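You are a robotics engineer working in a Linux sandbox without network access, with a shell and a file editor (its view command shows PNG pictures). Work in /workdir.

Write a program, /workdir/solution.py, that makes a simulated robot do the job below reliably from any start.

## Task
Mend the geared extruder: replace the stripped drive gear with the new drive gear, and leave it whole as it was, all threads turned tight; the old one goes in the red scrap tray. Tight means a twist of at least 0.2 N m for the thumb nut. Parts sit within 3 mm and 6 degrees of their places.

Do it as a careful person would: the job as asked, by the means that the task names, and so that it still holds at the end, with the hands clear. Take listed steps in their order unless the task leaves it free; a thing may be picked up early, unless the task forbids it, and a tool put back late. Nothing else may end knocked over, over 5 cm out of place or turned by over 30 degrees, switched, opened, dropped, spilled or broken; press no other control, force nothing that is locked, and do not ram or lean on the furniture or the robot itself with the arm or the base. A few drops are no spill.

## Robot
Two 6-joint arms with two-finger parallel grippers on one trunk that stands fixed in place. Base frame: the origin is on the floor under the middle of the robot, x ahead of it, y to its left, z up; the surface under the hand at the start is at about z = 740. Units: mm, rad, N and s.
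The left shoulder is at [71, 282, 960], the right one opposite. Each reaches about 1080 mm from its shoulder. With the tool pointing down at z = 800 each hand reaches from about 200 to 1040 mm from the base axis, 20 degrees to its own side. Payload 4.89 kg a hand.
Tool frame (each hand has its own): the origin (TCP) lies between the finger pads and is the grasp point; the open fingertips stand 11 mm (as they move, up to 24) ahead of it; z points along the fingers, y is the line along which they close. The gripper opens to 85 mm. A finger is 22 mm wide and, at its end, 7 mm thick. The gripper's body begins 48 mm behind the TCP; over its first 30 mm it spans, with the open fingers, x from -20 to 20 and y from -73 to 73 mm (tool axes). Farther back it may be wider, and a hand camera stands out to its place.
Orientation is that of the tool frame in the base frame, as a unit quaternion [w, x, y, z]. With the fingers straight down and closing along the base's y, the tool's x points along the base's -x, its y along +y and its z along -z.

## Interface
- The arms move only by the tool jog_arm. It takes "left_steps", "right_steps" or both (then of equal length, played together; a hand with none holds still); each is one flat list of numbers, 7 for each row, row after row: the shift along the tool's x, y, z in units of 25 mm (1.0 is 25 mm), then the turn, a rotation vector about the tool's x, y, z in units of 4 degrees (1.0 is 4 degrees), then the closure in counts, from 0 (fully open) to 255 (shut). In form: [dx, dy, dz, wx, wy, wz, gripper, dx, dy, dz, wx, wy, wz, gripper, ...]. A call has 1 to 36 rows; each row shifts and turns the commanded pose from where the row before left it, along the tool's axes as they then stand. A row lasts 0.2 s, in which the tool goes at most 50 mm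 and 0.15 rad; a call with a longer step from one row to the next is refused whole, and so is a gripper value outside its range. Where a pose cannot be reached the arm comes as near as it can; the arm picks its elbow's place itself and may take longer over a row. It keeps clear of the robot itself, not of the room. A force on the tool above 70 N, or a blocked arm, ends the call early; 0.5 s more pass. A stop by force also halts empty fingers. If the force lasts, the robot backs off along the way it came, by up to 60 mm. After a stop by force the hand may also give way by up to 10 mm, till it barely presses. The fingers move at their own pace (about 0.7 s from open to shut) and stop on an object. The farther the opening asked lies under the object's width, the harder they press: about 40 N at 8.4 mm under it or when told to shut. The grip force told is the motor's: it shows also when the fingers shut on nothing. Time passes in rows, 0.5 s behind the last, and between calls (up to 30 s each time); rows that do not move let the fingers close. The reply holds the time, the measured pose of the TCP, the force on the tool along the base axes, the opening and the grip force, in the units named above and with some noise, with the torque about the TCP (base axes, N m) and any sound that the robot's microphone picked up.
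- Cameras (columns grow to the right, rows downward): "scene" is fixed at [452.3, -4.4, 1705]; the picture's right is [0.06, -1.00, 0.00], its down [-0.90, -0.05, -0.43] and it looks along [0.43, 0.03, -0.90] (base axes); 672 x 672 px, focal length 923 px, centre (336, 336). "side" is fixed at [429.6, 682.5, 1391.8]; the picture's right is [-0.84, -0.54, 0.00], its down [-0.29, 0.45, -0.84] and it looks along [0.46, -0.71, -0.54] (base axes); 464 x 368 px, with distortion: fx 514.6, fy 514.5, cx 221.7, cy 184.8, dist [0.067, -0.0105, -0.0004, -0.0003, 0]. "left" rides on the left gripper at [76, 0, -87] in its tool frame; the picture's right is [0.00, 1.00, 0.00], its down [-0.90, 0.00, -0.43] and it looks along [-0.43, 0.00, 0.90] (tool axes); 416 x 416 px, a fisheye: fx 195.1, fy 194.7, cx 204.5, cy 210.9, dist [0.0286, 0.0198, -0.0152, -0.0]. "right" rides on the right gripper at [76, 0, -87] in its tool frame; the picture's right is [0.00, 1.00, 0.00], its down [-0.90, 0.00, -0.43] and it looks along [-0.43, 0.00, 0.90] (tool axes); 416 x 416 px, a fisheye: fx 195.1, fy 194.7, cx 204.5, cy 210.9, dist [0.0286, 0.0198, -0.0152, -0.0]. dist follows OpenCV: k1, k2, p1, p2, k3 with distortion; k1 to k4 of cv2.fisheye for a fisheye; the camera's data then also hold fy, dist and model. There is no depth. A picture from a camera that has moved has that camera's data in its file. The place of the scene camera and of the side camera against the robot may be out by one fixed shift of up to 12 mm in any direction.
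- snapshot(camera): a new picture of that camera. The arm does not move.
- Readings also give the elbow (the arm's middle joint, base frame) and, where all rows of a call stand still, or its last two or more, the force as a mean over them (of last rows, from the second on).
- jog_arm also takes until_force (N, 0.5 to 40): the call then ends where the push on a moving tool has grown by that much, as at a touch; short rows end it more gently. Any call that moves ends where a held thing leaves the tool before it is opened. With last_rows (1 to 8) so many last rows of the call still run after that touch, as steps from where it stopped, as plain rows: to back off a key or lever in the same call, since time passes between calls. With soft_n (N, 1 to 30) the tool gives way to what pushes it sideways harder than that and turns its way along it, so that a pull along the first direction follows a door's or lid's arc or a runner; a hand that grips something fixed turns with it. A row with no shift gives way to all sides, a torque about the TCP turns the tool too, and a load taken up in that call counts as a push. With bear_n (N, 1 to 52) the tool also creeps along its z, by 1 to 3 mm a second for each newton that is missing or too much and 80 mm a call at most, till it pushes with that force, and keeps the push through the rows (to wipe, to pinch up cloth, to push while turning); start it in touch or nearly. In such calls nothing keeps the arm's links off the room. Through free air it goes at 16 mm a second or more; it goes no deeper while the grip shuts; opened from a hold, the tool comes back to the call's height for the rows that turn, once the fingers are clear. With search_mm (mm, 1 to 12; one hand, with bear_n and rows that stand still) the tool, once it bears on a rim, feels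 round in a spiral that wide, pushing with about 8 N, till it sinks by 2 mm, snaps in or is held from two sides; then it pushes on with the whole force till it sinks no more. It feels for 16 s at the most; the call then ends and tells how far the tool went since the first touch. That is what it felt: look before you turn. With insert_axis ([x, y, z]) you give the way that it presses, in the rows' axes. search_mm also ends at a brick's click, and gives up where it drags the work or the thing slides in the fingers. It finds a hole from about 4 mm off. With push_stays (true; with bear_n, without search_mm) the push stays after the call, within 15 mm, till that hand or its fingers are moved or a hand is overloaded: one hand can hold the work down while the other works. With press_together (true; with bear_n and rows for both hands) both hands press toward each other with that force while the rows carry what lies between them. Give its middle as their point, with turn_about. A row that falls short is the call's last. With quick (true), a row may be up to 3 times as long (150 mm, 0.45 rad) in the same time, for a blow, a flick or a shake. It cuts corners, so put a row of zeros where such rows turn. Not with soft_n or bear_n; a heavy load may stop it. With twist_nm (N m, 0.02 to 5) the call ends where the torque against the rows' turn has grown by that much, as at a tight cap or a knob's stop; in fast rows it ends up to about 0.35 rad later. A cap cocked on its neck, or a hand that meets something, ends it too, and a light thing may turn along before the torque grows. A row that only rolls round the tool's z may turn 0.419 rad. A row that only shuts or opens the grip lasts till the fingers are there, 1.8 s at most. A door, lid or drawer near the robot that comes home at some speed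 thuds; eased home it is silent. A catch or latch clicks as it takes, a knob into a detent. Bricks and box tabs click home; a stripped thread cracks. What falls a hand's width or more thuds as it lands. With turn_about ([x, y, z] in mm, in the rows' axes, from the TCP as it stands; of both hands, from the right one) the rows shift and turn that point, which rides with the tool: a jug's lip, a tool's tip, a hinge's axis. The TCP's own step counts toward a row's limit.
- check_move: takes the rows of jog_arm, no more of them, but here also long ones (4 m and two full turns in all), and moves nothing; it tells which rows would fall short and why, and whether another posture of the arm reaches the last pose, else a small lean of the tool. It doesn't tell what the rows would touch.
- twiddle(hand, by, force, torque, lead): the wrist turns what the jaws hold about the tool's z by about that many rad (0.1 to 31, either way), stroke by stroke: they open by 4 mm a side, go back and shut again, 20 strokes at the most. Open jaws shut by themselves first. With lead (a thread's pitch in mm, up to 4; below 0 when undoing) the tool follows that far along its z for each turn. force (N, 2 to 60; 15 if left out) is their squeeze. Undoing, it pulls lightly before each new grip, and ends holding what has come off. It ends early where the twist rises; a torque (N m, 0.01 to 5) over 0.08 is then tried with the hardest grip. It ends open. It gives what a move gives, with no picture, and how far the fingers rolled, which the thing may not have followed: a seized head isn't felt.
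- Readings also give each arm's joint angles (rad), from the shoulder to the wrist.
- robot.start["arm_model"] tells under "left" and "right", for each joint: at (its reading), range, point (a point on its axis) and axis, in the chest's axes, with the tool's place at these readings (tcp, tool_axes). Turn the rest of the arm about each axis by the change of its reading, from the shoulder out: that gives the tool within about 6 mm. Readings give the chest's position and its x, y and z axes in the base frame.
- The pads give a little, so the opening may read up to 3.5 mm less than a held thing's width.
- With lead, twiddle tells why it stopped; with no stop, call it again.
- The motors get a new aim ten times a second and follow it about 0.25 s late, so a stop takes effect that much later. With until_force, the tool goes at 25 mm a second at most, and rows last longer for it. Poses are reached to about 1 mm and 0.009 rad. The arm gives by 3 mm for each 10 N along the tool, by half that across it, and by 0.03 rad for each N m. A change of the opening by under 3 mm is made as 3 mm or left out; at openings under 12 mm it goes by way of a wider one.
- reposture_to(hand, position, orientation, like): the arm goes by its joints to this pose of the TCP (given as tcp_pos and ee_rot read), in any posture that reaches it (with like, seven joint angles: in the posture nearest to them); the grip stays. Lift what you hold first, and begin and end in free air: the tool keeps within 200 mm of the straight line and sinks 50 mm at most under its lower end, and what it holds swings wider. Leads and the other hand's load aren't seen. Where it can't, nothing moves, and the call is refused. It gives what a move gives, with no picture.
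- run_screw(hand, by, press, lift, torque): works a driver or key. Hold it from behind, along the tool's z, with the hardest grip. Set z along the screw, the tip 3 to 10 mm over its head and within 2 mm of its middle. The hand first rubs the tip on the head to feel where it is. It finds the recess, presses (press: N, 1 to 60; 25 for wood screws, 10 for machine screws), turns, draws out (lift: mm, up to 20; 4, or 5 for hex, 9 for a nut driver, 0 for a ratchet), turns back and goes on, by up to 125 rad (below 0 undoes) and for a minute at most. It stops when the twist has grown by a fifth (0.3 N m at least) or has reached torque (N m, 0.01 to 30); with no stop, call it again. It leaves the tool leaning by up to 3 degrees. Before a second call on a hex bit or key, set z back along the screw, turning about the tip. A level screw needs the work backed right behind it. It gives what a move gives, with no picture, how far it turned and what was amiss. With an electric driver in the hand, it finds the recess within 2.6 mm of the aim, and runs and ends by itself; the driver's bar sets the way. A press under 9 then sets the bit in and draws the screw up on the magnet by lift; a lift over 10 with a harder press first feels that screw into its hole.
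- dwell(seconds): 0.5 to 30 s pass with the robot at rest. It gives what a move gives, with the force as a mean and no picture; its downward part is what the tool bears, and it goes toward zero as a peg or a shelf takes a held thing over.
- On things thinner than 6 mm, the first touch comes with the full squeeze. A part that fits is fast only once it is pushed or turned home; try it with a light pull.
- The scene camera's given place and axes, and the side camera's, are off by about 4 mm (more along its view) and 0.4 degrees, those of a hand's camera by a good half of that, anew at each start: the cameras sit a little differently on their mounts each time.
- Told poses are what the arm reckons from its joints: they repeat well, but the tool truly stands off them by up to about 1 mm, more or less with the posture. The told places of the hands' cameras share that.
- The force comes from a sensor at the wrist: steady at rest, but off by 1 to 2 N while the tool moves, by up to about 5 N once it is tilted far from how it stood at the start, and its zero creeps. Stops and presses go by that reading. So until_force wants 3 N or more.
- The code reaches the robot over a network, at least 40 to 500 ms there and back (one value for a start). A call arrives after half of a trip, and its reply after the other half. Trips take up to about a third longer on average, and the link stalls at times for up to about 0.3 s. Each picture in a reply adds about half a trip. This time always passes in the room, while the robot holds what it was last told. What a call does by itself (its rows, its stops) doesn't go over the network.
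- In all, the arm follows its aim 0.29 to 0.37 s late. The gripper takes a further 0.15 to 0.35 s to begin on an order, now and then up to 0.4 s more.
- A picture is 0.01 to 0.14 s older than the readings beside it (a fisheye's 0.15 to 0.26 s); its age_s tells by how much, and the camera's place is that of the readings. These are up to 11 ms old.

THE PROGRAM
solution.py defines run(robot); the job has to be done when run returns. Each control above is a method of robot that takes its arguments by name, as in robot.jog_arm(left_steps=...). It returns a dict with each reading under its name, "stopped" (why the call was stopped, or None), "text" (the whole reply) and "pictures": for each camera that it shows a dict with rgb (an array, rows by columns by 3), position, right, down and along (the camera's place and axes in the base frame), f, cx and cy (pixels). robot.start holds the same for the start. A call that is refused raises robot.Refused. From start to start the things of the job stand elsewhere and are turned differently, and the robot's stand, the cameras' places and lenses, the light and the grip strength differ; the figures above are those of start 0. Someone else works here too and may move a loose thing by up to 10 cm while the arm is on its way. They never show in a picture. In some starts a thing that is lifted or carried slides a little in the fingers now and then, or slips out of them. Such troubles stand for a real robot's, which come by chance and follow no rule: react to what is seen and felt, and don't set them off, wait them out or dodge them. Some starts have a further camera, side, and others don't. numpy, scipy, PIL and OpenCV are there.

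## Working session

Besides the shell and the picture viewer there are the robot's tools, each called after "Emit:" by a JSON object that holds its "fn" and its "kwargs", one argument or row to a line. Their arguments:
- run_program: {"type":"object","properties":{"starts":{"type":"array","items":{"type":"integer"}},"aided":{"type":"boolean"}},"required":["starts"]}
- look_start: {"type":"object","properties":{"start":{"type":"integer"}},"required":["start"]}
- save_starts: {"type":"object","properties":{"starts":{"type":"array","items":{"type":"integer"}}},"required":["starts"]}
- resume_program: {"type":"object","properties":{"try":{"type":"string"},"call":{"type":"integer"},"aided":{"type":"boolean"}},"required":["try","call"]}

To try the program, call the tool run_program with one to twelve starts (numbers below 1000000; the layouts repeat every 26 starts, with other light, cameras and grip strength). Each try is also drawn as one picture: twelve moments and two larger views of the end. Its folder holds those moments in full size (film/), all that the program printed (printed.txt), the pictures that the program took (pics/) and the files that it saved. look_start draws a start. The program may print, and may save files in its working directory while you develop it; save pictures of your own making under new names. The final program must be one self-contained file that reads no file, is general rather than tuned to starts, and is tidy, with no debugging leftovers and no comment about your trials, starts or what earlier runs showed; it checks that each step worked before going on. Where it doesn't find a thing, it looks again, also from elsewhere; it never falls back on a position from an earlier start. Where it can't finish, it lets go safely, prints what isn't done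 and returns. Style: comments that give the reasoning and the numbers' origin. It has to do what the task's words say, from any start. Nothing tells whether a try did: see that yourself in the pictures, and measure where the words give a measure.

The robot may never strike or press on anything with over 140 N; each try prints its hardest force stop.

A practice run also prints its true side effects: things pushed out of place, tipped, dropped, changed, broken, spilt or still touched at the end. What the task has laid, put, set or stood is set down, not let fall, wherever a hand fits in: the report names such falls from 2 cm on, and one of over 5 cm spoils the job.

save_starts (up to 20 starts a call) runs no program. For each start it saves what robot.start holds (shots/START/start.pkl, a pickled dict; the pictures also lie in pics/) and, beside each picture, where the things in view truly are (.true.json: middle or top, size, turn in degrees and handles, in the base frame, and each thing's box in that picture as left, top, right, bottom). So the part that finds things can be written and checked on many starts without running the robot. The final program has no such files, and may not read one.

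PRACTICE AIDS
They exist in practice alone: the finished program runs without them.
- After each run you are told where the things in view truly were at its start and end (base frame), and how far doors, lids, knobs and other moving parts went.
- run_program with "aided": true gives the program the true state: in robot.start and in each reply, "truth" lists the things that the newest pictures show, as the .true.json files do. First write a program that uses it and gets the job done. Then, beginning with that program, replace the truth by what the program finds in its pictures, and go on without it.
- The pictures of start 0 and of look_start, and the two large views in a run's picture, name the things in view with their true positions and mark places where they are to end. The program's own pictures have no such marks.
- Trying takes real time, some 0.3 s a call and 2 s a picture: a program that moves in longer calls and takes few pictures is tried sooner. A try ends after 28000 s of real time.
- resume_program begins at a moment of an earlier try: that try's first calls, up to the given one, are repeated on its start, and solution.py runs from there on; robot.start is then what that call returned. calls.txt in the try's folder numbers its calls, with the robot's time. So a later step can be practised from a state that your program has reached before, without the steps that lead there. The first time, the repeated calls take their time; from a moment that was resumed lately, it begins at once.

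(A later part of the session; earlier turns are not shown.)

```bash
cd /workdir; ls runs/011_start0; grep -v "^     fit" runs/011_start0/log.txt | grep -v "stroke" | cut -c1-210 | awk '{ $2=""; print }' | sed -n 1,110p
```

```text
calls.txt
film
film.png
log.txt
pics
printed.txt
rec.pkl
solution.py
=====  the extruder, the new gear and the tray
1  l move<travel<rest r7 539.8,379.7,959.4 y-0 e -0.2,-0.3,-0.6 -0.0,-0.1,-0.0 F 0.9,-0.4,-0.7 Mz0.03 w85.1/0 oF 0.1,-0.1,0.0
2  r move<travel<rest r14 540.2,-379.8,960.7 y-0 e 0.2,0.2,0.7 0.0,0.0,0.0 F 0.2,0.4,0.3 Mz0.03 w85.1/0 oF 1.2,-0.2,-0.6
=====  the extruder near
3  l move<travel<reach_for r18 928.4,172.9,875.8 y-90 e 0.3,-0.3,0.3 -0.0,0.2,-0.0 F 0.4,-0.2,0.5 Mz0.00 w60.4/0 oF 0.0,0.2,-0.2
4  left look<reach_for<fetch_extruder real7 body(929,180,791 y-89 t0) pinion(931,214,800 y-89 t0) new(836,87,753 y151 t0) guard(932,180,823 y-89 t0) nut(931,238,834 y-89 t0) nut(933,122,834 y-89 t0) knob(93
5  l move<settle<reach_for r2 928.3,180.9,875.9 y-89 e -0.4,-0.2,0.4 -0.0,0.3,-0.2 F 0.5,-0.9,-0.5 Mz0.00 w60.4/0 oF 0.0,0.4,-0.1
6  l move<settle<reach_for r2 929.1,180.7,875.7 y-89 e -0.3,-0.2,0.3 -0.0,-0.0,0.1 F 0.2,-0.3,-0.6 Mz0.01 w60.4/0 oF -0.4,0.1,0.1
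7  l move<settle<reach_for r2 929.2,180.8,875.6 y-89 e -0.1,-0.1,0.1 -0.0,0.2,-0.0 F 0.6,-0.6,-0.2 Mz0.01 w60.4/0 oF -0.3,0.3,0.2
8  l feel<reach_for<fetch_extruder r9 928.9,181.1,835.5 y-89 e -0.2,0.3,0.1 -0.0,0.2,-0.0 F 0.5,0.0,0.8 Mz0.01 w60.4/0 oF -0.2,0.3,0.2
9  l set_jaws<grip<fetch_extruder r2 929.1,181.0,836.2 y-89 e -0.0,0.2,0.8 -0.0,-0.0,-0.0 F 0.0,-0.6,2.8 Mz-0.01 w39.9/39 oF -0.2,0.3,0.3
10  l move<travel<lay_down r17 575.0,20.7,874.1 y-90 e -0.0,0.4,-0.1 0.1,-0.1,-0.2 F 0.4,0.1,-5.4 Mz0.01 w39.9/39 oF -0.1,0.5,0.3
11  l feel<lay_down<carry_extruder_to r12 574.9,20.8,836.1 y-90 e -0.1,1.0,7.8 0.2,-0.0,-0.2 F 0.0,-0.5,-6.5 Mz0.01 w39.9/39 oF -0.1,0.4,0.0 stopped in row 12 (left hand): TOUCH;
12  l set_jaws<withdraw<lay_down r2 574.9,20.7,836.1 y-90 e -0.1,0.8,-0.0 0.2,-0.0,-0.2 F -0.1,-0.4,-0.3 Mz0.02 w54.0/0 oF 0.1,0.4,0.2
13  l move<travel<withdraw r4 574.9,20.7,880.5 y-90 e -0.1,0.8,0.3 0.2,-0.0,-0.2 F 0.8,-0.5,-0.1 Mz-0.01 w54.0/0 oF -0.4,0.3,0.2
14  left look<carry_extruder_to<fetch_extruder real50 body(573,20,791 y-90 t0) pinion(575,54,800 y-90 t0) new(836,87,753 y151 t0) guard(575,20,823 y-90 t0) nut(575,78,834 y-90 t0) nut(575,-38,834 y-90 t0) k
=====  the left camera
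15  l move<travel<calibrate r4 571.4,21.4,890.4 y-86 e 0.1,0.4,0.4 0.1,-0.1,-0.1 F 0.4,-0.7,0.0 Mz0.01 w84.7/0 oF -0.4,0.4,0.2
16  left look<calibrate<att2 real52 body(573,20,791 y-90 t0) pinion(575,54,800 y-90 t0) new(836,87,753 y151 t0) guard(575,20,823 y-90 t0) nut(575,78,834 y-90 t0) nut(575,-38,834 y-90 t0) knob(575,20,839 y-9
17  l move<travel<calibrate r14 570.3,21.4,950.4 y-0 e -0.3,0.7,0.4 -0.0,-0.1,-0.1 F 0.1,-0.6,-1.4 Mz0.01 w84.7/0 oF -0.2,0.3,0.0
18  left look<calibrate<att2 real55 body(573,20,791 y-90 t0) pinion(575,54,800 y-90 t0) new(836,87,753 y151 t0) guard(575,20,823 y-90 t0) nut(575,78,834 y-90 t0) nut(575,-38,834 y-90 t0) knob(575,20,839 y-9
19  l move<travel<calibrate r14 573.8,20.5,890.2 y86 e -0.0,0.8,0.2 0.2,0.3,-0.2 F 0.4,-0.4,0.1 Mz0.01 w84.7/0 oF -0.3,0.4,0.0
20  left look<calibrate<att2 real57 body(573,20,791 y-90 t0) pinion(575,54,800 y-90 t0) new(836,87,753 y151 t0) guard(575,20,823 y-90 t0) nut(575,78,834 y-90 t0) nut(575,-38,834 y-90 t0) knob(575,20,839 y-9
=====  the right camera
21  l move<travel<rest r16 540.6,380.6,960.8 y0 e 0.6,0.6,0.8 0.2,-0.0,0.1 F 0.4,-0.5,0.2 Mz0.00 w84.7/0 oF -0.3,0.5,0.3
22  r move<travel<calibrate r17 574.3,20.4,890.5 y-86 e 0.5,0.8,0.5 -0.1,0.1,0.2 F 0.0,0.3,0.7 Mz0.03 w85.1/0 oF 0.7,0.0,-0.1
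23  right look<calibrate<att2 real62 body(573,20,791 y-90 t0) pinion(575,54,800 y-90 t0) new(836,87,753 y151 t0) guard(575,20,823 y-90 t0) nut(575,78,834 y-90 t0) nut(575,-38,834 y-90 t0) knob(575,20,839 y-
24  r move<travel<calibrate r14 574.7,20.2,951.7 y-0 e -0.0,0.3,1.7 -0.1,-0.2,-0.2 F -0.2,0.3,-0.2 Mz0.01 w85.1/0 oF 0.8,-0.2,0.0
25  right look<calibrate<att2 real65 body(573,20,791 y-90 t0) pinion(575,54,800 y-90 t0) new(836,87,753 y151 t0) guard(575,20,823 y-90 t0) nut(575,78,834 y-90 t0) nut(575,-38,834 y-90 t0) knob(575,20,839 y-
26  r move<travel<calibrate r14 575.0,20.5,890.8 y86 e -0.2,0.3,0.8 0.0,0.2,-0.1 F 0.0,0.3,0.4 Mz0.03 w85.1/0 oF 0.8,0.0,-0.1
27  right look<calibrate<att2 real68 body(573,20,791 y-90 t0) pinion(575,54,800 y-90 t0) new(836,87,753 y151 t0) guard(575,20,823 y-90 t0) nut(575,78,834 y-90 t0) nut(575,-38,834 y-90 t0) knob(575,20,839 y-
=====  the new gear ready
28  r move<travel<rest r17 539.4,-379.8,961.0 y-0 e -0.6,0.2,1.0 -0.1,-0.1,0.0 F -0.1,0.8,0.3 Mz0.02 w85.1/0 oF 0.3,-0.5,-0.3
29  l move<travel<reach_for r18 831.4,81.4,818.8 y0 e 0.3,0.4,0.2 0.2,-0.0,0.1 F 0.5,-0.5,-0.7 Mz0.00 w39.9/0 oF 0.0,0.2,0.2
30  left look<reach_for<take real75 body(573,20,791 y-90 t0) pinion(575,54,800 y-90 t0) new(836,87,753 y151 t0) guard(575,20,823 y-90 t0) nut(575,78,834 y-90 t0) nut(575,-38,834 y-90 t0) knob(575,20,839 y-9
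31  l move<settle<reach_for r2 833.8,86.7,819.0 y-0 e -0.0,0.4,0.4 -0.1,-0.1,-0.3 F 1.0,-1.0,0.0 Mz0.00 w39.9/0 oF -0.2,0.2,0.3
32  l move<settle<reach_for r2 833.7,86.5,818.9 y0 e -0.5,0.1,0.5 0.1,-0.1,-0.2 F 0.3,-0.3,0.6 Mz0.01 w39.9/0 oF -0.1,0.3,0.4
33  l move<settle<reach_for r2 833.7,86.5,818.9 y0 e -0.9,-0.2,0.6 0.3,-0.1,-0.1 F 0.4,-0.3,0.2 Mz0.00 w39.9/0 oF -0.1,0.4,0.3
34  l feel<reach_for<take r9 835.5,87.4,778.5 y0 e 0.5,0.4,0.4 0.3,-0.1,-0.1 F 1.2,-0.8,0.8 Mz0.01 w39.9/0 oF -0.1,0.2,0.2
35  l set_jaws<grip<take r2 835.5,87.5,778.5 y0 e 0.5,0.5,0.4 -0.2,-0.2,-0.1 F 0.2,-1.1,-0.2 Mz0.01 w19.4/40 oF 0.0,0.3,0.2
36  l move<travel<take r5 835.4,87.6,816.9 y0 e 0.4,0.6,0.2 0.2,0.2,-0.1 F -0.3,-1.3,-0.2 Mz0.00 w19.4/39 oF -0.1,0.4,0.3
37  l move<travel<lay_down r15 675.0,-214.8,817.2 y0 e -0.6,0.5,0.7 -0.0,0.3,0.1 F 0.5,-0.7,-1.0 Mz0.00 w19.4/40 oF -0.1,0.8,0.9
38  l feel<lay_down<park r12 675.6,-214.4,778.3 y0 e -0.7,1.4,8.5 -0.0,0.3,0.1 F -0.2,-0.2,1.3 Mz0.01 w19.4/40 oF -0.2,0.7,0.7 stopped in row 12 (left hand): TOUCH;
39  l set_jaws<withdraw<lay_down r2 675.6,-214.4,778.3 y0 e -0.6,1.3,-0.0 -0.0,0.3,0.1 F 0.1,-0.5,0.5 Mz0.01 w32.7/0 oF -0.3,0.6,0.7
40  l move<travel<withdraw r4 675.3,-214.5,802.3 y0 e -0.9,1.2,-0.1 -0.0,0.3,0.1 F 0.7,0.0,-0.3 Mz0.00 w32.7/0 oF -0.3,0.6,0.7
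=====  off the knob
41  l move<travel<rest r25 540.2,381.1,960.7 y0 e 0.2,1.1,0.7 0.0,0.1,0.1 F 0.8,-1.1,0.5 Mz0.01 w32.7/0 oF -0.3,0.4,0.8
42  r move<travel<steady r16 573.1,-19.6,905.8 y-0 e -1.6,0.5,0.8 -0.1,-0.1,0.3 F -0.1,0.1,0.5 Mz0.02 w85.1/0 oF 0.6,-0.7,0.7
43  right look<steady<remove real99 body(573,20,791 y-90 t0) pinion(575,54,800 y-90 t0) new(676,-214,753 y152 t0) guard(575,20,823 y-90 t0) nut(575,78,834 y-90 t0) nut(575,-38,834 y-90 t0) knob(575,20,839 y
44  r move<travel<steady r22 572.3,-99.5,834.4 y90 e -1.2,0.2,0.6 0.0,-0.1,-0.0 F 3.9,1.1,2.3 Mz0.44 w85.1/0 oF 0.1,-0.6,-0.5
45  r feel<steady<remove r18 574.9,-30.5,786.4 y90 e -0.2,-0.2,2.0 -0.1,0.0,-0.0 F 3.6,1.4,2.3 Mz0.40 w85.1/0 oF -0.2,-0.4,-0.5
46  r set_jaws<steady<remove r2 574.9,-30.5,786.4 y90 e -0.2,-0.2,2.0 0.0,-0.1,-0.0 F 4.4,2.2,2.6 Mz0.39 w60.0/40 oF -0.3,-0.5,-0.1
47  r steady<remove<att2 r1 574.9,-30.5,786.4 y90 e -0.2,-0.2,4.0 0.1,-0.1,0.1 F 3.7,2.2,7.6 Mz0.34 w60.0/40 oF -0.3,-0.5,-0.2
48  l move<travel<reach_for r16 573.8,20.9,896.3 y-0 e -0.4,1.0,0.2 0.2,0.2,-0.1 F 0.3,-0.2,0.0 Mz0.01 w50.2/0 oF 3.0,1.9,6.7
49  left look<reach_for<take real140 body(573,20,791 y-90 t0) pinion(575,54,800 y-90 t0) new(676,-214,753 y152 t0) guard(575,20,823 y-90 t0) nut(575,78,834 y-90 t0) nut(575,-38,834 y-90 t0) knob(575,20,839
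50  l move<settle<reach_for r2 573.6,20.4,896.4 y-0 e -0.6,1.6,0.3 -0.1,0.3,-0.3 F -0.3,0.2,0.1 Mz0.00 w50.2/0 oF 3.2,2.4,7.9
51  l move<settle<reach_for r2 573.9,19.1,896.6 y0 e -0.6,1.0,0.6 0.1,0.0,-0.0 F -0.3,0.2,-0.9 Mz0.01 w50.2/0 oF 3.3,1.9,7.0
52  l move<settle<reach_for r2 573.5,20.2,895.9 y-0 e -0.9,1.5,0.2 0.3,0.1,-0.2 F 0.4,0.2,0.3 Mz0.01 w50.2/0 oF 4.3,2.3,7.4
53  l feel<reach_for<take r8 574.0,19.3,855.7 y-0 e -0.7,1.1,-0.1 0.3,0.1,-0.2 F -0.2,0.3,0.2 Mz0.02 w50.2/0 oF 3.1,2.2,8.1
54  l move<settle<reach_for r2 573.9,19.4,855.9 y0 e -0.6,0.8,-0.3 -0.0,0.2,0.0 F 0.0,-0.5,0.4 Mz0.01 w50.2/0 oF 3.0,1.9,7.7
55  l move<settle<reach_for r2 573.8,20.0,856.1 y-0 e -0.6,1.1,-0.2 0.2,0.3,-0.3 F 0.0,-0.3,0.6 Mz0.01 w50.2/0 oF 3.4,1.4,7.2
56  l move<settle<reach_for r2 573.0,19.6,856.0 y-0 e -1.4,1.0,-0.3 -0.0,0.0,-0.2 F -0.1,-0.4,0.4 Mz0.02 w50.2/0 oF 4.3,2.1,7.6
57  l set_jaws<grip<take r2 572.9,19.4,856.1 y-0 e -1.5,0.8,-0.2 -0.0,0.0,-0.2 F 0.0,-0.2,0.3 Mz0.01 w30.0/40 oF 3.9,1.8,7.0
58  l draw_off<take<remove r14 573.3,19.7,883.8 y-0 e -1.1,1.1,-0.5 -0.0,0.0,-0.2 F 0.2,-0.1,-1.0 Mz-0.01 w30.0/40 oF 4.6,1.1,7.9 heard: pop
59  l move<travel<take r4 573.3,19.4,885.9 y-0 e -1.1,0.8,-0.2 -0.0,0.0,-0.2 F 0.4,-0.8,-0.6 Mz-0.01 w30.0/40 oF 3.6,-0.2,6.8
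60  l move<travel<lay_down r12 657.3,150.5,803.5 y-0 e -0.9,0.9,-0.6 0.0,-0.0,-0.0 F 0.4,-0.6,-0.1 Mz0.02 w30.0/39 oF 2.9,1.8,6.8
61  l feel<lay_down<park r12 658.9,149.5,766.4 y-0 e -0.3,0.8,7.7 -0.0,-0.0,-0.0 F 0.8,0.1,0.3 Mz0.01 w30.0/40 oF 3.8,1.2,1.7 stopped in row 12 (left hand): TOUCH;
62  l set_jaws<withdraw<lay_down r2 658.9,149.5,766.4 y-0 e -0.1,0.6,-0.0 0.0,-0.0,-0.0 F 0.9,0.0,0.3 Mz0.01 w43.7/0 oF 4.0,1.3,1.0
63  l move<travel<withdraw r4 658.5,149.5,800.1 y-0 e -0.5,0.6,0.0 0.0,-0.0,-0.0 F 0.4,-1.0,0.6 Mz-0.01 w43.7/0 oF 4.3,2.6,2.6
=====  the left nut
64  l move<travel<reach_for r9 573.5,78.7,893.4 y-0 e -0.5,1.0,0.1 0.2,-0.0,-0.3 F 0.9,0.8,-0.3 Mz0.02 w46.7/0 oF 4.7,2.1,1.7
65  left look<reach_for<take real284 body(572,20,791 y-90 t0) pinion(575,54,800 y-91 t0) new(676,-214,753 y152 t0) guard(575,20,823 y-90 t0) nut(575,78,834 y-90 t0) nut(575,-38,834 y-90 t0) knob(661,150,749
66  l move<settle<reach_for r2 573.6,77.6,893.4 y-0 e -0.6,0.6,0.1 0.5,0.0,-0.3 F 0.0,0.5,0.1 Mz0.01 w46.7/0 oF 4.4,2.3,2.7
67  l move<settle<reach_for r2 573.7,77.7,893.4 y-0 e -0.7,0.4,0.1 0.1,-0.0,-0.2 F 0.7,-0.2,0.0 Mz0.01 w46.7/0 oF 4.5,1.1,1.3
68  l move<settle<reach_for r2 573.6,77.7,893.4 y-0 e -0.9,0.1,0.1 -0.2,-0.0,-0.2 F 0.9,-0.2,0.2 Mz0.01 w46.7/0 oF 3.3,1.7,1.2
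69  l feel<reach_for<take r9 574.3,78.6,852.9 y-0 e -0.3,0.8,-0.3 -0.2,-0.0,-0.2 F 0.0,-0.4,0.2 Mz0.02 w46.7/0 oF 4.2,1.0,1.0
70  l move<settle<reach_for r2 573.3,77.5,853.1 y-0 e -0.8,0.3,-0.4 -0.0,0.0,-0.2 F 0.6,-0.8,0.2 Mz0.01 w46.7/0 oF 3.1,1.5,2.5
71  l move<settle<reach_for r2 574.2,78.6,853.0 y-0 e -0.4,1.0,-0.7 0.2,0.0,-0.1 F 0.3,-0.5,0.6 Mz0.01 w46.7/0 oF 4.1,2.3,2.3
72  l move<settle<reach_for r2 573.5,77.6,854.0 y-0 e -0.6,0.6,0.0 0.5,0.0,-0.1 F 0.0,-0.5,0.1 Mz0.00 w46.7/0 oF 4.8,2.3,2.6
87  l set_jaws<grip<unscrew r2 573.9,77.6,859.9 y148 e -0.2,0.6,-0.4 0.3,0.2,0.1 F 0.4,0.0,-0.6 Mz-0.01 w27.4/40 oF 3.7,1.5,2.4
88  l feel<unscrew<take r4 573.7,77.3,873.9 y148 e -0.4,0.3,-0.4 0.3,0.1,0.1 F 0.3,-1.2,-0.2 Mz0.00 w27.4/40 oF 4.4,1.8,1.8
89  l unwind<unscrew<take r7 573.7,77.1,873.7 y0 e -0.4,0.1,-0.6 0.2,0.2,0.1 F 0.9,-0.6,-1.1 Mz0.02 w27.4/40 oF 4.6,2.2,2.6
90  l move<travel<take r4 573.7,77.4,885.9 y0 e -0.4,0.4,-0.7 0.2,0.2,0.2 F 1.2,-1.5,-1.2 Mz0.00 w27.4/39 oF 4.0,1.0,0.8
91  l move<travel<lay_down r12 718.1,151.2,803.6 y0 e -0.6,1.3,-0.9 -0.1,0.1,0.2 F 0.1,-0.8,-0.1 Mz0.00 w27.4/40 oF 4.0,0.8,1.3
92  l feel<lay_down<park r12 718.6,150.3,766.3 y0 e -0.7,1.8,6.9 -0.1,0.1,0.2 F 0.8,-0.6,1.1 Mz0.02 w27.4/39 oF 4.3,2.3,1.7 stopped in row 12 (left hand): TOUCH;
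93  l set_jaws<withdraw<lay_down r2 718.5,150.3,766.3 y0 e -0.7,1.6,-0.1 -0.1,0.1,0.2 F 0.6,-0.2,0.6 Mz0.01 w41.0/0 oF 3.1,1.8,2.6
94  l move<travel<withdraw r4 717.5,150.1,800.1 y0 e -1.7,1.4,-0.3 -0.1,0.1,0.2 F 0.2,-0.7,-0.5 Mz0.00 w41.0/0 oF 4.1,0.7,1.2
=====  the right nut
95  r let_go<steady<remove r1 574.8,-30.1,786.8 y90 e -0.3,0.2,2.4 -0.1,0.0,-0.1 F 3.8,1.8,-3.1 Mz0.39 w60.0/39 oF 0.2,-0.7,-0.5
96  r set_jaws<let_go<steady r2 574.9,-30.0,786.5 y90 e -0.2,0.3,2.1 0.1,-0.0,0.1 F 3.6,1.7,1.9 Mz0.38 w84.4/0 oF 0.2,-0.7,-0.7
97  r move<let_go<steady r4 574.4,-100.0,836.0 y90 e -0.3,-0.1,2.9 0.1,-0.0,0.1 F 3.8,2.0,1.9 Mz0.41 w84.4/0 oF -0.1,-0.6,-0.5
98  r move<travel<rest r22 539.7,-380.6,962.1 y-0 e -0.3,-0.6,2.1 0.5,0.1,-0.1 F 0.0,0.3,0.1 Mz0.02 w84.4/0 oF 0.0,-0.5,-0.6
99  l move<travel<steady r10 573.0,60.9,905.0 y0 e -0.8,0.9,0.0 0.0,0.1,0.3 F 0.4,-0.5,-0.7 Mz0.00 w84.7/0 oF -0.2,0.7,0.0
100  left look<steady<remove real741 body(573,20,791 y-90 t0) pinion(575,54,800 y-91 t0) new(676,-214,753 y152 t0) guard(575,20,823 y-90 t0) nut(717,151,747 y-30 t0) nut(575,-38,834 y-90 t0) knob(661,150,74
101  l move<travel<steady r22 573.0,140.6,833.9 y-90 e -0.7,0.9,0.1 -0.2,0.1,0.2 F 0.6,-1.2,0.6 Mz-0.12 w84.7/0 oF -0.1,0.3,0.2
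102  l feel<steady<remove r18 572.4,70.2,784.2 y-90 e -1.9,1.0,-0.7 -0.1,0.1,0.2 F 1.5,-0.1,0.4 Mz-0.23 w84.7/0 oF 0.0,0.5,0.2
103  l set_jaws<steady<remove r2 572.5,70.1,784.3 y-90 e -1.8,0.9,-0.6 -0.3,0.1,0.3 F 1.3,-2.9,1.0 Mz-0.27 w60.0/39 oF -0.3,0.4,0.3
104  l steady<remove<att2 r1 572.6,70.1,784.4 y-90 e -1.7,0.9,1.5 -0.1,0.1,0.2 F 1.2,-1.6,3.4 Mz-0.23 w60.0/40 oF -0.1,0.4,0.2
105  r move<travel<reach_for r15 573.8,-38.3,896.4 y-0 e 0.3,-0.4,3.1 0.3,-0.0,0.1 F -0.2,0.3,0.2 Mz0.03 w46.4/0 oF 2.9,-1.0,3.2
106  right look<reach_for<take real784 body(571,19,792 y-89 t0) pinion(573,53,801 y-89 t0) new(676,-214,753 y152 t0) guard(574,19,823 y-89 t0) nut(717,151,747 y-30 t0) nut(574,-39,834 y-89 t0) knob(661,150,
107  r move<settle<reach_for r2 573.8,-38.4,896.5 y0 e -0.0,0.2,0.1 -0.1,-0.0,-0.1 F -0.1,0.2,0.5 Mz0.03 w46.4/0 oF 0.9,-2.5,6.9
108  r feel<reach_for<take r9 573.7,-38.5,853.5 y0 e -0.2,0.3,0.3 0.0,0.0,-0.2 F 0.3,0.2,0.7 Mz0.04 w46.4/0 oF 2.7,-1.4,3.2
123  r set_jaws<grip<unscrew r2 573.4,-38.7,859.2 y-166 e -0.5,0.1,-0.1 -0.2,-0.1,0.2 F -0.2,-0.1,0.0 Mz0.00 w26.2/39 oF 1.8,-1.0,4.2
124  r feel<unscrew<take r4 573.4,-38.9,873.2 y-166 e -0.5,-0.1,-0.1 -0.2,-0.1,0.2 F -0.1,0.3,-0.8 Mz-0.02 w26.2/39 oF 1.2,-1.9,4.3
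125  r unwind<unscrew<take r9 573.8,-38.9,873.4 y0 e -0.1,-0.1,0.1 0.0,0.1,0.5 F -0.1,0.1,0.0 Mz0.02 w26.2/40 oF 1.3,-2.2,4.0
126  r move<travel<take r4 573.5,-38.9,885.9 y0 e -0.4,-0.1,0.0 0.0,0.1,0.5 F -0.2,-0.1,-0.3 Mz0.01 w26.2/40 oF 2.1,-1.5,4.2
127  r move<travel<lay_down r15 780.5,-229.2,804.1 y0 e 0.9,0.7,0.3 -0.2,-0.2,0.2 F -0.4,0.4,0.1 Mz0.01 w26.2/39 oF 1.0,-1.1,4.9
128  r feel<lay_down<park r12 779.3,-230.2,766.2 y0 e 0.6,0.3,8.7 -0.2,-0.2,0.2 F -0.1,-0.3,0.9 Mz0.03 w26.2/40 oF 1.7,-2.6,-0.6 stopped in row 12 (right hand): TOUCH;
129  r set_jaws<withdraw<lay_down r2 779.2,-230.2,766.2 y0 e 0.3,0.2,-0.0 -0.2,-0.2,0.2 F 0.1,-0.1,0.5 Mz0.03 w39.5/0 oF 1.9,-1.2,-0.8
130  r move<travel<withdraw r4 779.2,-230.2,800.3 y0 e 0.3,0.2,-0.3 -0.2,-0.2,0.2 F -0.3,0.2,-0.3 Mz0.01 w39.5/0 oF 1.7,-1.2,-0.9
```

View /workdir/runs/011_start0/film.png

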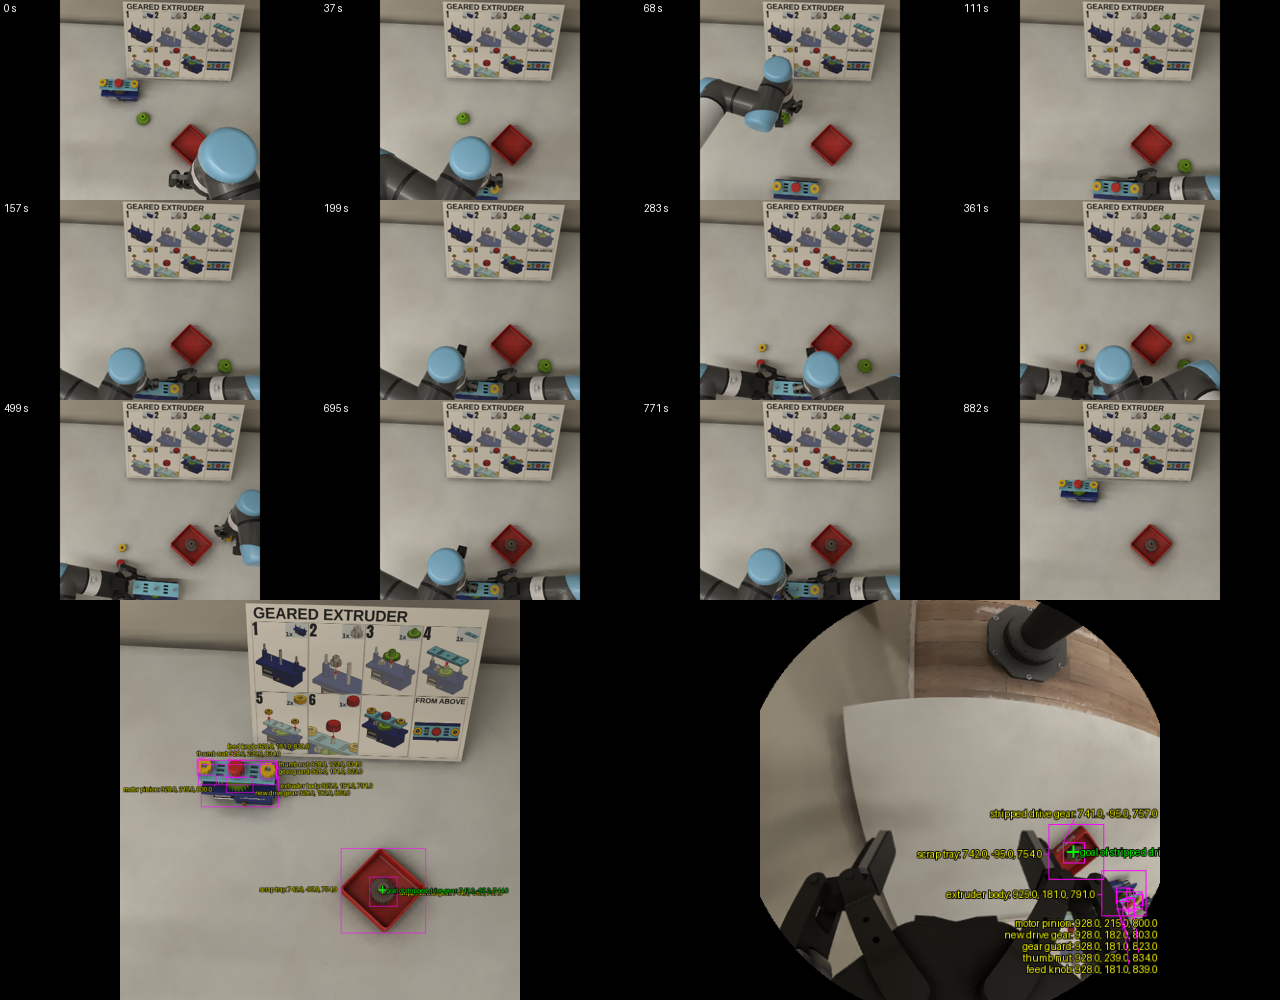

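```bash
cd /workdir; ls; ls dev runs; wc -l dev/p1.py dev/p2.py dev/p3.py; cat dev/build.sh
```

```text
dev
pics
runs
shots
solution.py
start0
dev:
build.sh
cam.py
dbg.py
explore_last.py
final.py
lay.py
mock.py
mont.py
p1.py
p2.py
p3.py
reach.py
tf.py
tf2.py
tf3.py
tf4.py
tv.py
xlib.py

runs:
003_start2
004_start2
005_start2
006_start2
007_start2
008_start11
008_start14
008_start16
008_start18
008_start22
008_start5
009_start2
010_start2
011_start0
011_start11
011_start17
011_start3
  396 dev/p1.py
  193 dev/p2.py
  655 dev/p3.py
 1244 total
#!/bin/bash
cd /workdir
cat dev/p1.py dev/p2.py dev/p3.py > dev/final.py
if [ "$1" = final ]; then cp dev/final.py solution.py; else cat dev/final.py dev/dbg.py > solution.py; [ -n "$2" ] && echo "STOP_AT='$2'" >> solution.py; fi
python -m pyflakes dev/final.py 2>/dev/null; python -c "import ast;ast.parse(open('solution.py').read())"; wc -l dev/final.py
```

```bash
cd /workdir; cat dev/p1.py
```

```text
"""Replace the stripped drive gear of a geared extruder.

The extruder stands loose (7 N), so one hand has to steady it while the other
works.  It is brought to a clear patch of bench that both hands reach, taken
apart in the reverse order of its assembly sheet (knob, thumb nuts, guard,
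gear), built up again round the new gear, and put back where it stood.

Units are mm, N, N m and rad.  The parts' sizes were measured in hand-camera
pictures and with the jaws; where things lie is found anew in every run.
"""
import itertools
import math
from contextlib import suppress
from dataclasses import dataclass
from functools import partial

import cv2
import numpy as np
from scipy.ndimage import gaussian_filter1d, map_coordinates, maximum_filter1d
from scipy.optimize import least_squares
from scipy.spatial.transform import Rotation

BENCH = 740.0                    # height of the bench top, from the robot's data
UP = np.array([0.0, 0.0, 1.0])

# Heights on the extruder, above the bench.
DECK_TOP = 50.0                  # the gears lie on the deck
PINION_TOP = 62.0                # top of the pinion's teeth
POST_TOP = 79.0                  # the guard lies on two posts
GUARD_TOP = 87.0
THREAD_TOP = 93.0                # above this a stud is a plain guide pin
KNOB_SEAT = 90.0
STUD_TOP = 101.0
SHAFT_TOP = 103.0
STUD_SPAN = 58.0                 # from the shaft to either stud
TRAY_FLOOR = 4.0
PITCH = 1.0                      # the studs are M6


def wrap(angle, period=2 * math.pi):
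    return (angle + period / 2) % period - period / 2


def yawed(yaw):
    return Rotation.from_euler("z", yaw).as_matrix()


def heading(yaw):
    return np.array([math.cos(yaw), math.sin(yaw), 0.0])


def gap(a, b):
    """Distance between two points as seen from above."""
    return math.hypot(a[0] - b[0], a[1] - b[1])


@dataclass
class Pose:
    """A part's frame: origin in the middle of its underside, x along its length."""
    p: np.ndarray
    R: np.ndarray

    @classmethod
    def flat(cls, x, y, z, yaw=0.0):
        return cls(np.array([x, y, z], float), yawed(yaw))

    @property
    def yaw(self):
        return math.atan2(self.R[1, 0], self.R[0, 0])

    def __matmul__(self, other):
        return Pose(self.p + self.R @ other.p, self.R @ other.R)

    def inverse(self):
        return Pose(-self.R.T @ self.p, self.R.T)

    def raised(self, height):
        return Pose(self.p + height * UP, self.R)

    def place(self, points):
        """Points given in this frame, in the base frame."""
        return points @ self.R.T + self.p

    def nudged(self, d):
        """Shifted by d[:3] and turned by d[3:], both in its own axes."""
        return self @ Pose(np.asarray(d[:3], float), Rotation.from_rotvec(d[3:]).as_matrix())


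# ------------------------------------------------------------------ the parts

# An outline is a table with one row for each point on it: the point, the
# normal that leads out of the coloured material, and the depth of the wall
# below the point (whose foot is the visible outline where it faces the camera).

def circle(radius, z, wall=0.0, hole=False, x=0.0, count=40):
    a = np.linspace(0, 2 * math.pi, count, endpoint=False)
    n = np.c_[np.cos(a), np.sin(a), 0 * a]
    return np.c_[radius * n + [x, 0, z], -n if hole else n, np.full(count, wall)]


def rectangle(half_x, half_y, z, wall=0.0, hole=False, x=0.0, y=0.0, corner=2.0, spacing=3.0):
    rows = []
    for axis, reach, span in ((0, half_x, half_y), (1, half_y, half_x)):
        span -= corner
        for side in (-1, 1):
            n = side * np.eye(3)[axis]
            for t in np.linspace(-span, span, max(2, round(2 * span / spacing))):
                point = reach * n + t * np.eye(3)[1 - axis] + [x, y, z]
                rows.append([*point, *(-n if hole else n), wall])
    return np.array(rows)


@dataclass(frozen=True, eq=False)
class Kind:
    name: str
    colour: str
    half: tuple              # half length and half width; equal for round things
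    height: float
    outline: np.ndarray
    grip_width: float = 0.0
    grip_height: float = 0.0  # of the fingertips above the underside
    is_round: bool = True

    @property
    def face(self):
        """Points 3 mm inside the outline, which show the part's own colour."""
        return self.outline[:, :3] - 3 * self.outline[:, 3:6]

    @property
    def footprint(self):
        """Points on the underside, at most 12 mm apart."""
        x, y = np.meshgrid(*(np.linspace(-h, h, math.ceil(h / 6) + 1) for h in self.half))
        return np.c_[x.ravel(), y.ravel(), np.zeros(x.size)]


SLOTS = np.vstack([rectangle(6.7, 2.5, 8, hole=True, x=x, y=y, corner=1.7)
                   for x in (-31, 31) for y in (-10, 0, 10)])
GUARD_EDGES = np.vstack([rectangle(70, 20, 8, wall=8), SLOTS])
GUARD_HOLES = np.vstack([circle(r, 8, hole=True, x=x, count=12)
                         for r, x in ((3.4, -STUD_SPAN), (4.4, 0), (3.4, STUD_SPAN))])
# The teeth blur a gear's rim, so its bore carries most of the fit.
GEAR_EDGES = np.vstack([circle(4.4, 27, hole=True), circle(24.0, 12, wall=12, count=24)])

KNOB = Kind("feed knob", "red", (15, 15), 18, circle(13.9, 15.5, wall=14.8), 30, 2.5)
NUT = Kind("thumb nut", "yellow", (13.5, 13.5), 14,
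           np.vstack([circle(13.2, 14, wall=11.3), circle(5.45, 14, hole=True)]), 27, 2.5)
GUARD = Kind("gear guard", "teal", (70, 20), 8, np.vstack([GUARD_EDGES, GUARD_HOLES]), 40, 2, False)
# A gear is taken by its hub, with the fingertips just over its 12 mm plate.
NEW_GEAR = Kind("new drive gear", "green", (25.5, 25.5), 27, GEAR_EDGES, 20, 14.5)
OLD_GEAR = Kind("stripped drive gear", "brown", (25.5, 25.5), 27, GEAR_EDGES, 20, 14.5)
TRAY = Kind("scrap tray", "red", (55, 55), 28, rectangle(55, 55, 28, wall=26, corner=12, spacing=6),
            is_round=False)
# The extruder is seen, and carried, by its guard; without that, by its deck.
EXTRUDER = Kind("extruder", "teal", (72, 35), 108, GUARD_EDGES + [0, 0, POST_TOP, 0, 0, 0, 0],
                40, POST_TOP - 6, False)
DECK = Kind("extruder deck", "navy", (72, 35), SHAFT_TOP, rectangle(70, 30, DECK_TOP, wall=8),
            is_round=False)

# Hue from and to (degrees) and least saturation, once the bench is made grey.
COLOURS = {"red": (-18, 14, 0.5), "yellow": (32, 62, 0.55), "green": (66, 135, 0.42),
           "teal": (160, 205, 0.2), "navy": (212, 262, 0.25), "brown": (-5, 34, 0.14)}
# For edges: a mix of R, G and B that is zero on anything grey, so blind to shadows.
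TINTS = {"red": (1, -0.5, -0.5), "yellow": (0.5, 0.5, -1), "green": (0, 1, -1),
         "teal": (-1, 1, 0), "navy": (0, -1, 1), "brown": (1, 0, -1)}


# --------------------------------------------------------------------- vision

class View:
    """One picture with its camera; `mount` corrects the camera's told place."""

    def __init__(self, picture, mount=np.zeros(6)):
        axes = np.array([picture["right"], picture["down"], picture["along"]], float).T
        self.told = Pose(np.array(picture["position"], float), Rotation.from_matrix(axes).as_matrix())
        self.camera = self.told.nudged(mount)
        self.focal = np.array([picture["f"], picture.get("fy", picture["f"])])
        self.centre = np.array([picture["cx"], picture["cy"]]) - 0.5
        self.fisheye = picture.get("model") == "fisheye"
        self.k = np.array(picture.get("dist", [0] * 5), float)
        self.size = np.array(np.shape(picture["rgb"])[1::-1])
        self.masks = {}
        self.rgb = self._balanced(np.asarray(picture["rgb"], np.float32))
        self.hsv = cv2.cvtColor(cv2.GaussianBlur(self.rgb, (0, 0), 0.7), cv2.COLOR_RGB2HSV)

    def _balanced(self, rgb):
        """Scale the channels so that the bench, the commonest bright thing, reads 1."""
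        x, y = np.meshgrid(np.arange(500, 950, 8.0), np.arange(-450, 450, 8.0))
        uv = self.project(np.c_[x.ravel(), y.ravel(), np.full(x.size, BENCH)])
        uv = uv[self.shows(uv)].astype(int)
        samples = rgb[uv[:, 1], uv[:, 0]] if len(uv) > 50 else rgb.reshape(-1, 3)
        low = samples.min(axis=1)
        return rgb / np.maximum(np.median(samples[low >= np.percentile(low, 60)], axis=0), 1)

    def _bend(self, angle):
        """Distance from the picture's centre, in focal lengths, of a ray at this angle."""
        k = self.k
        if self.fisheye:
            return angle * np.polyval([k[3], k[2], k[1], k[0], 1], angle ** 2)
        t = np.tan(angle)
        return t * np.polyval([k[4], k[1], k[0], 1], t ** 2)

    @property
    def _widest(self):
        """Half angle of view, within which the lens formulas hold."""
        return 1.15 if self.fisheye else 0.75

    def project(self, points, camera=None):
        camera = camera or self.camera
        q = (np.asarray(points, float) - camera.p) @ camera.R
        side = np.hypot(q[..., 0], q[..., 1]) + 1e-9
        angle = np.arctan2(side, q[..., 2])
        radius = np.where(angle < self._widest, self._bend(np.minimum(angle, self._widest)), 10)
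        return q[..., :2] * (radius / side)[..., None] * self.focal + self.centre

    def shows(self, uv):
        return ((uv > 1) & (uv < self.size - 2)).all(axis=-1)

    def on_plane(self, uv, z):
        """Where these pixels' rays meet the level z."""
        m = (np.asarray(uv, float) - self.centre) / self.focal
        radius = np.hypot(m[..., 0], m[..., 1]) + 1e-9
        angles = np.linspace(0, self._widest, 600)
        angle = np.interp(radius, self._bend(angles), angles)
        ray = np.concatenate([m * (np.sin(angle) / radius)[..., None], np.cos(angle)[..., None]], -1)
        ray = ray @ self.camera.R.T
        return self.camera.p + ray * ((z - self.camera.p[2]) / np.minimum(ray[..., 2:], -1e-3))

    def mask(self, colour):
        if colour not in self.masks:
            hue, sat, value = np.moveaxis(self.hsv, -1, 0)
            if colour == "bench":    # grey, and no darker than the shadows on it
                self.masks[colour] = (sat < 0.13) & (value > 0.5)
            else:
                start, end, least = COLOURS[colour]
                self.masks[colour] = ((hue - start) % 360 < end - start) & (sat > least) & (value > 0.13)
        return self.masks[colour]

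    def coloured(self, colour, points):
        """Which of these points show this colour."""
        uv = self.project(points)
        inside = self.shows(uv)
        u, v = np.rint(uv * inside[:, None]).astype(int).T
        return self.mask(colour)[v, u] & inside

    def patches(self, colour, join=3):
        """The convex outlines, in pixels, of the patches of one colour."""
        mask = cv2.morphologyEx(self.mask(colour).astype(np.uint8), cv2.MORPH_CLOSE,
                                np.ones((join, join), np.uint8))
        contours = cv2.findContours(mask, cv2.RETR_EXTERNAL, cv2.CHAIN_APPROX_NONE)[0]
        return [cv2.convexHull(c)[:, 0].astype(np.float32) for c in contours if cv2.contourArea(c) > 12]

    def silhouette(self, kind, pose):
        """The convex outline, in pixels, that a part would have there."""
        top = kind.outline[:, :3]
        points = np.vstack([top, top - np.outer(kind.outline[:, 6], UP)])
        return cv2.convexHull(self.project(pose.place(points)).astype(np.float32))[:, 0]


def centroid(polygon):
    m = cv2.moments(polygon)
    return np.array([m["m10"], m["m01"]]) / m["m00"] if m["m00"] > 0 else polygon.mean(axis=0)


def on_bench(p):
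    """Within the stretch of bench that the hands can work on."""
    return 400 < p[0] < 1060 and abs(p[1]) < 520


def sightings(view, kind, base=BENCH):
    """Rough poses of all that has the part's colour and size, each with a score up to 1."""
    found = []
    for patch in view.patches(kind.colour):
        if kind.is_round:
            pose = Pose.flat(*view.on_plane(centroid(patch), base + kind.height / 2)[:2], base)
        else:
            corners = view.on_plane(patch, base + kind.height)[:, :2].astype(np.float32)
            middle, (a, b), degrees = cv2.minAreaRect(corners)
            pose = Pose.flat(*middle, base, math.radians(degrees + (0 if a > b else 90)))
        if not on_bench(pose.p):
            continue
        # Slide the model's silhouette onto the patch, then compare the two.
        level = base + kind.height / 2
        pose.p += view.on_plane(centroid(patch), level) - view.on_plane(
            centroid(view.silhouette(kind, pose)), level)
        model = view.silhouette(kind, pose)
        common = cv2.intersectConvexConvex(patch, model)[0]
        score = common / (cv2.contourArea(patch) + cv2.contourArea(model) - common)
        if score > 0.3:
            found.append((score, pose))
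    return found


def extruder_sightings(view):
    """The whole extruder shows as two nuts at the right distance with the knob midway."""
    nuts = [pose.p for _, pose in sightings(view, NUT, BENCH + GUARD_TOP)]
    knobs = [pose.p for _, pose in sightings(view, KNOB, BENCH + KNOB_SEAT)]
    found = []
    for i, a in enumerate(nuts):
        for b in nuts[:i]:
            middle = (a + b) / 2
            misfit = abs(gap(a, b) - 2 * STUD_SPAN) + min((gap(middle, k) for k in knobs), default=99)
            if misfit < 16:
                found.append((1 - misfit / 40, Pose.flat(*middle[:2], BENCH, math.atan2(*(a - b)[1::-1]))))
    return found


def visible_outline(view, kind, pose):
    """The outline's points as the camera sees them, and their normals (part's frame)."""
    points, normals, wall = kind.outline[:, :3], kind.outline[:, 3:6], kind.outline[:, 6]
    eye = pose.R.T @ (view.camera.p - pose.p)
    facing = ((eye - points) * normals).sum(axis=1) > 0
    return points - np.outer(wall * facing, UP), normals


def find_edges(view, kind, pose, reach):
    """Look across the outline, up to `reach` pixels, for where the part's colour ends.

    Returns the model's points, the pixels found for them and the directions searched.
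    """
    points, normals = visible_outline(view, kind, pose)
    world = pose.place(points)
    uv = view.project(world)
    along = view.project(world + 0.3 * np.cross(UP, normals) @ pose.R.T) - uv
    out = view.project(world + 0.3 * normals @ pose.R.T) - uv
    across = along[:, ::-1] * [1, -1] / (np.linalg.norm(along, axis=1, keepdims=True) + 1e-9)
    across *= np.sign((across * out).sum(axis=1, keepdims=True))

    steps = np.arange(-reach - 2, reach + 2.01, 0.25)
    line = uv[:, None] + steps[:, None] * across[:, None]
    tint = view.rgb @ np.array(TINTS[kind.colour], np.float32)
    # Other colours can read below zero, which would pull the edge toward them.
    profile = map_coordinates(np.maximum(tint, 0), [line[..., 1], line[..., 0]], order=1)
    fall = -gaussian_filter1d(profile, 3, axis=1, order=1)
    best = 8 + np.argmax(fall[:, 8:-8], axis=1)
    rows = np.arange(len(uv))
    before, peak, after = (fall[rows, best + i] for i in (-1, 0, 1))
    offset = steps[best] + 0.25 * (after - before) / np.maximum(2 * (2 * peak - before - after), 1e-9)
    inner, outer = profile[rows, best - 8], profile[rows, best + 8]
    inside = np.rint(line[rows, best - 8]).astype(int).clip(0, view.size - 1)
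    good = (view.shows(uv) & (peak >= before) & (peak >= after) & (inner - outer > 0.04)
            & (outer < 0.6 * inner) & view.mask(kind.colour)[inside[:, 1], inside[:, 0]])
    return points[good], (uv + offset[:, None] * across)[good], across[good]


def fit(views, kind, pose, free, mount=None):
    """Lay a part's outline on the pictures' edges.

    `free` gives the expected error of each of the pose's six numbers (0 holds it).
    With `mount`, the camera's mounting is fitted too, starting from that value.
    Returns the pose, the fraction of the outline that lies on an edge, and the mounting.
    """
    # The hand cameras sit within some 2 mm and 0.25 degrees of their told places.
    spread = np.r_[free, np.zeros(6) if mount is None else [2.5] * 3 + [0.005] * 3]
    active = spread > 0
    state = np.r_[np.zeros(6), np.zeros(6) if mount is None else mount]

    def unpack(x):
        full = state.copy()
        full[active] = x * spread[active]
        return full

    def misses(x):
        full = unpack(x)
        at = pose.nudged(full[:6])
        out = []
        for view, (points, pixels, across) in zip(views, edges):
            camera = None if mount is None else view.told.nudged(full[6:])
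            out.append(((view.project(at.place(points), camera) - pixels) * across).sum(axis=1))
        return np.concatenate(out)

    x = state[active] / spread[active]
    for reach, tolerance in ((6, 2.0), (4, 1.0), (2.5, 0.5), (2, 0.4)):
        edges = [find_edges(view, kind, pose.nudged(unpack(x)[:6]), reach) for view in views]
        x = least_squares(lambda x: np.r_[misses(x), 0.3 * x], x, loss="cauchy", f_scale=tolerance).x
        if mount is not None:
            for view in views:
                view.camera = view.told.nudged(unpack(x)[6:])
    quality = (np.abs(misses(x)) < 1.2).sum() / (len(kind.outline) * len(views))
    return pose.nudged(unpack(x)[:6]), quality, unpack(x)[6:]


def slide_freedom(kind):
    """A thing that lies flat can only shift and, unless it is round, turn."""
    return [5, 5, 0, 0, 0, 0 if kind.is_round else 0.1]


def measure(view, kind, guesses):
    """The pose that fits the picture best, starting from each guess; None if none fits."""
    best, least = None, 0.2
    for guess in guesses:
        pose, quality, _ = fit([view], kind, guess, slide_freedom(kind))
        # The fingers may hide much of a part, but the bench never shows through it.
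        if quality > least and view.coloured("bench", pose.place(kind.face)).mean() < 0.12:
            best, least = pose, quality
    return best
```

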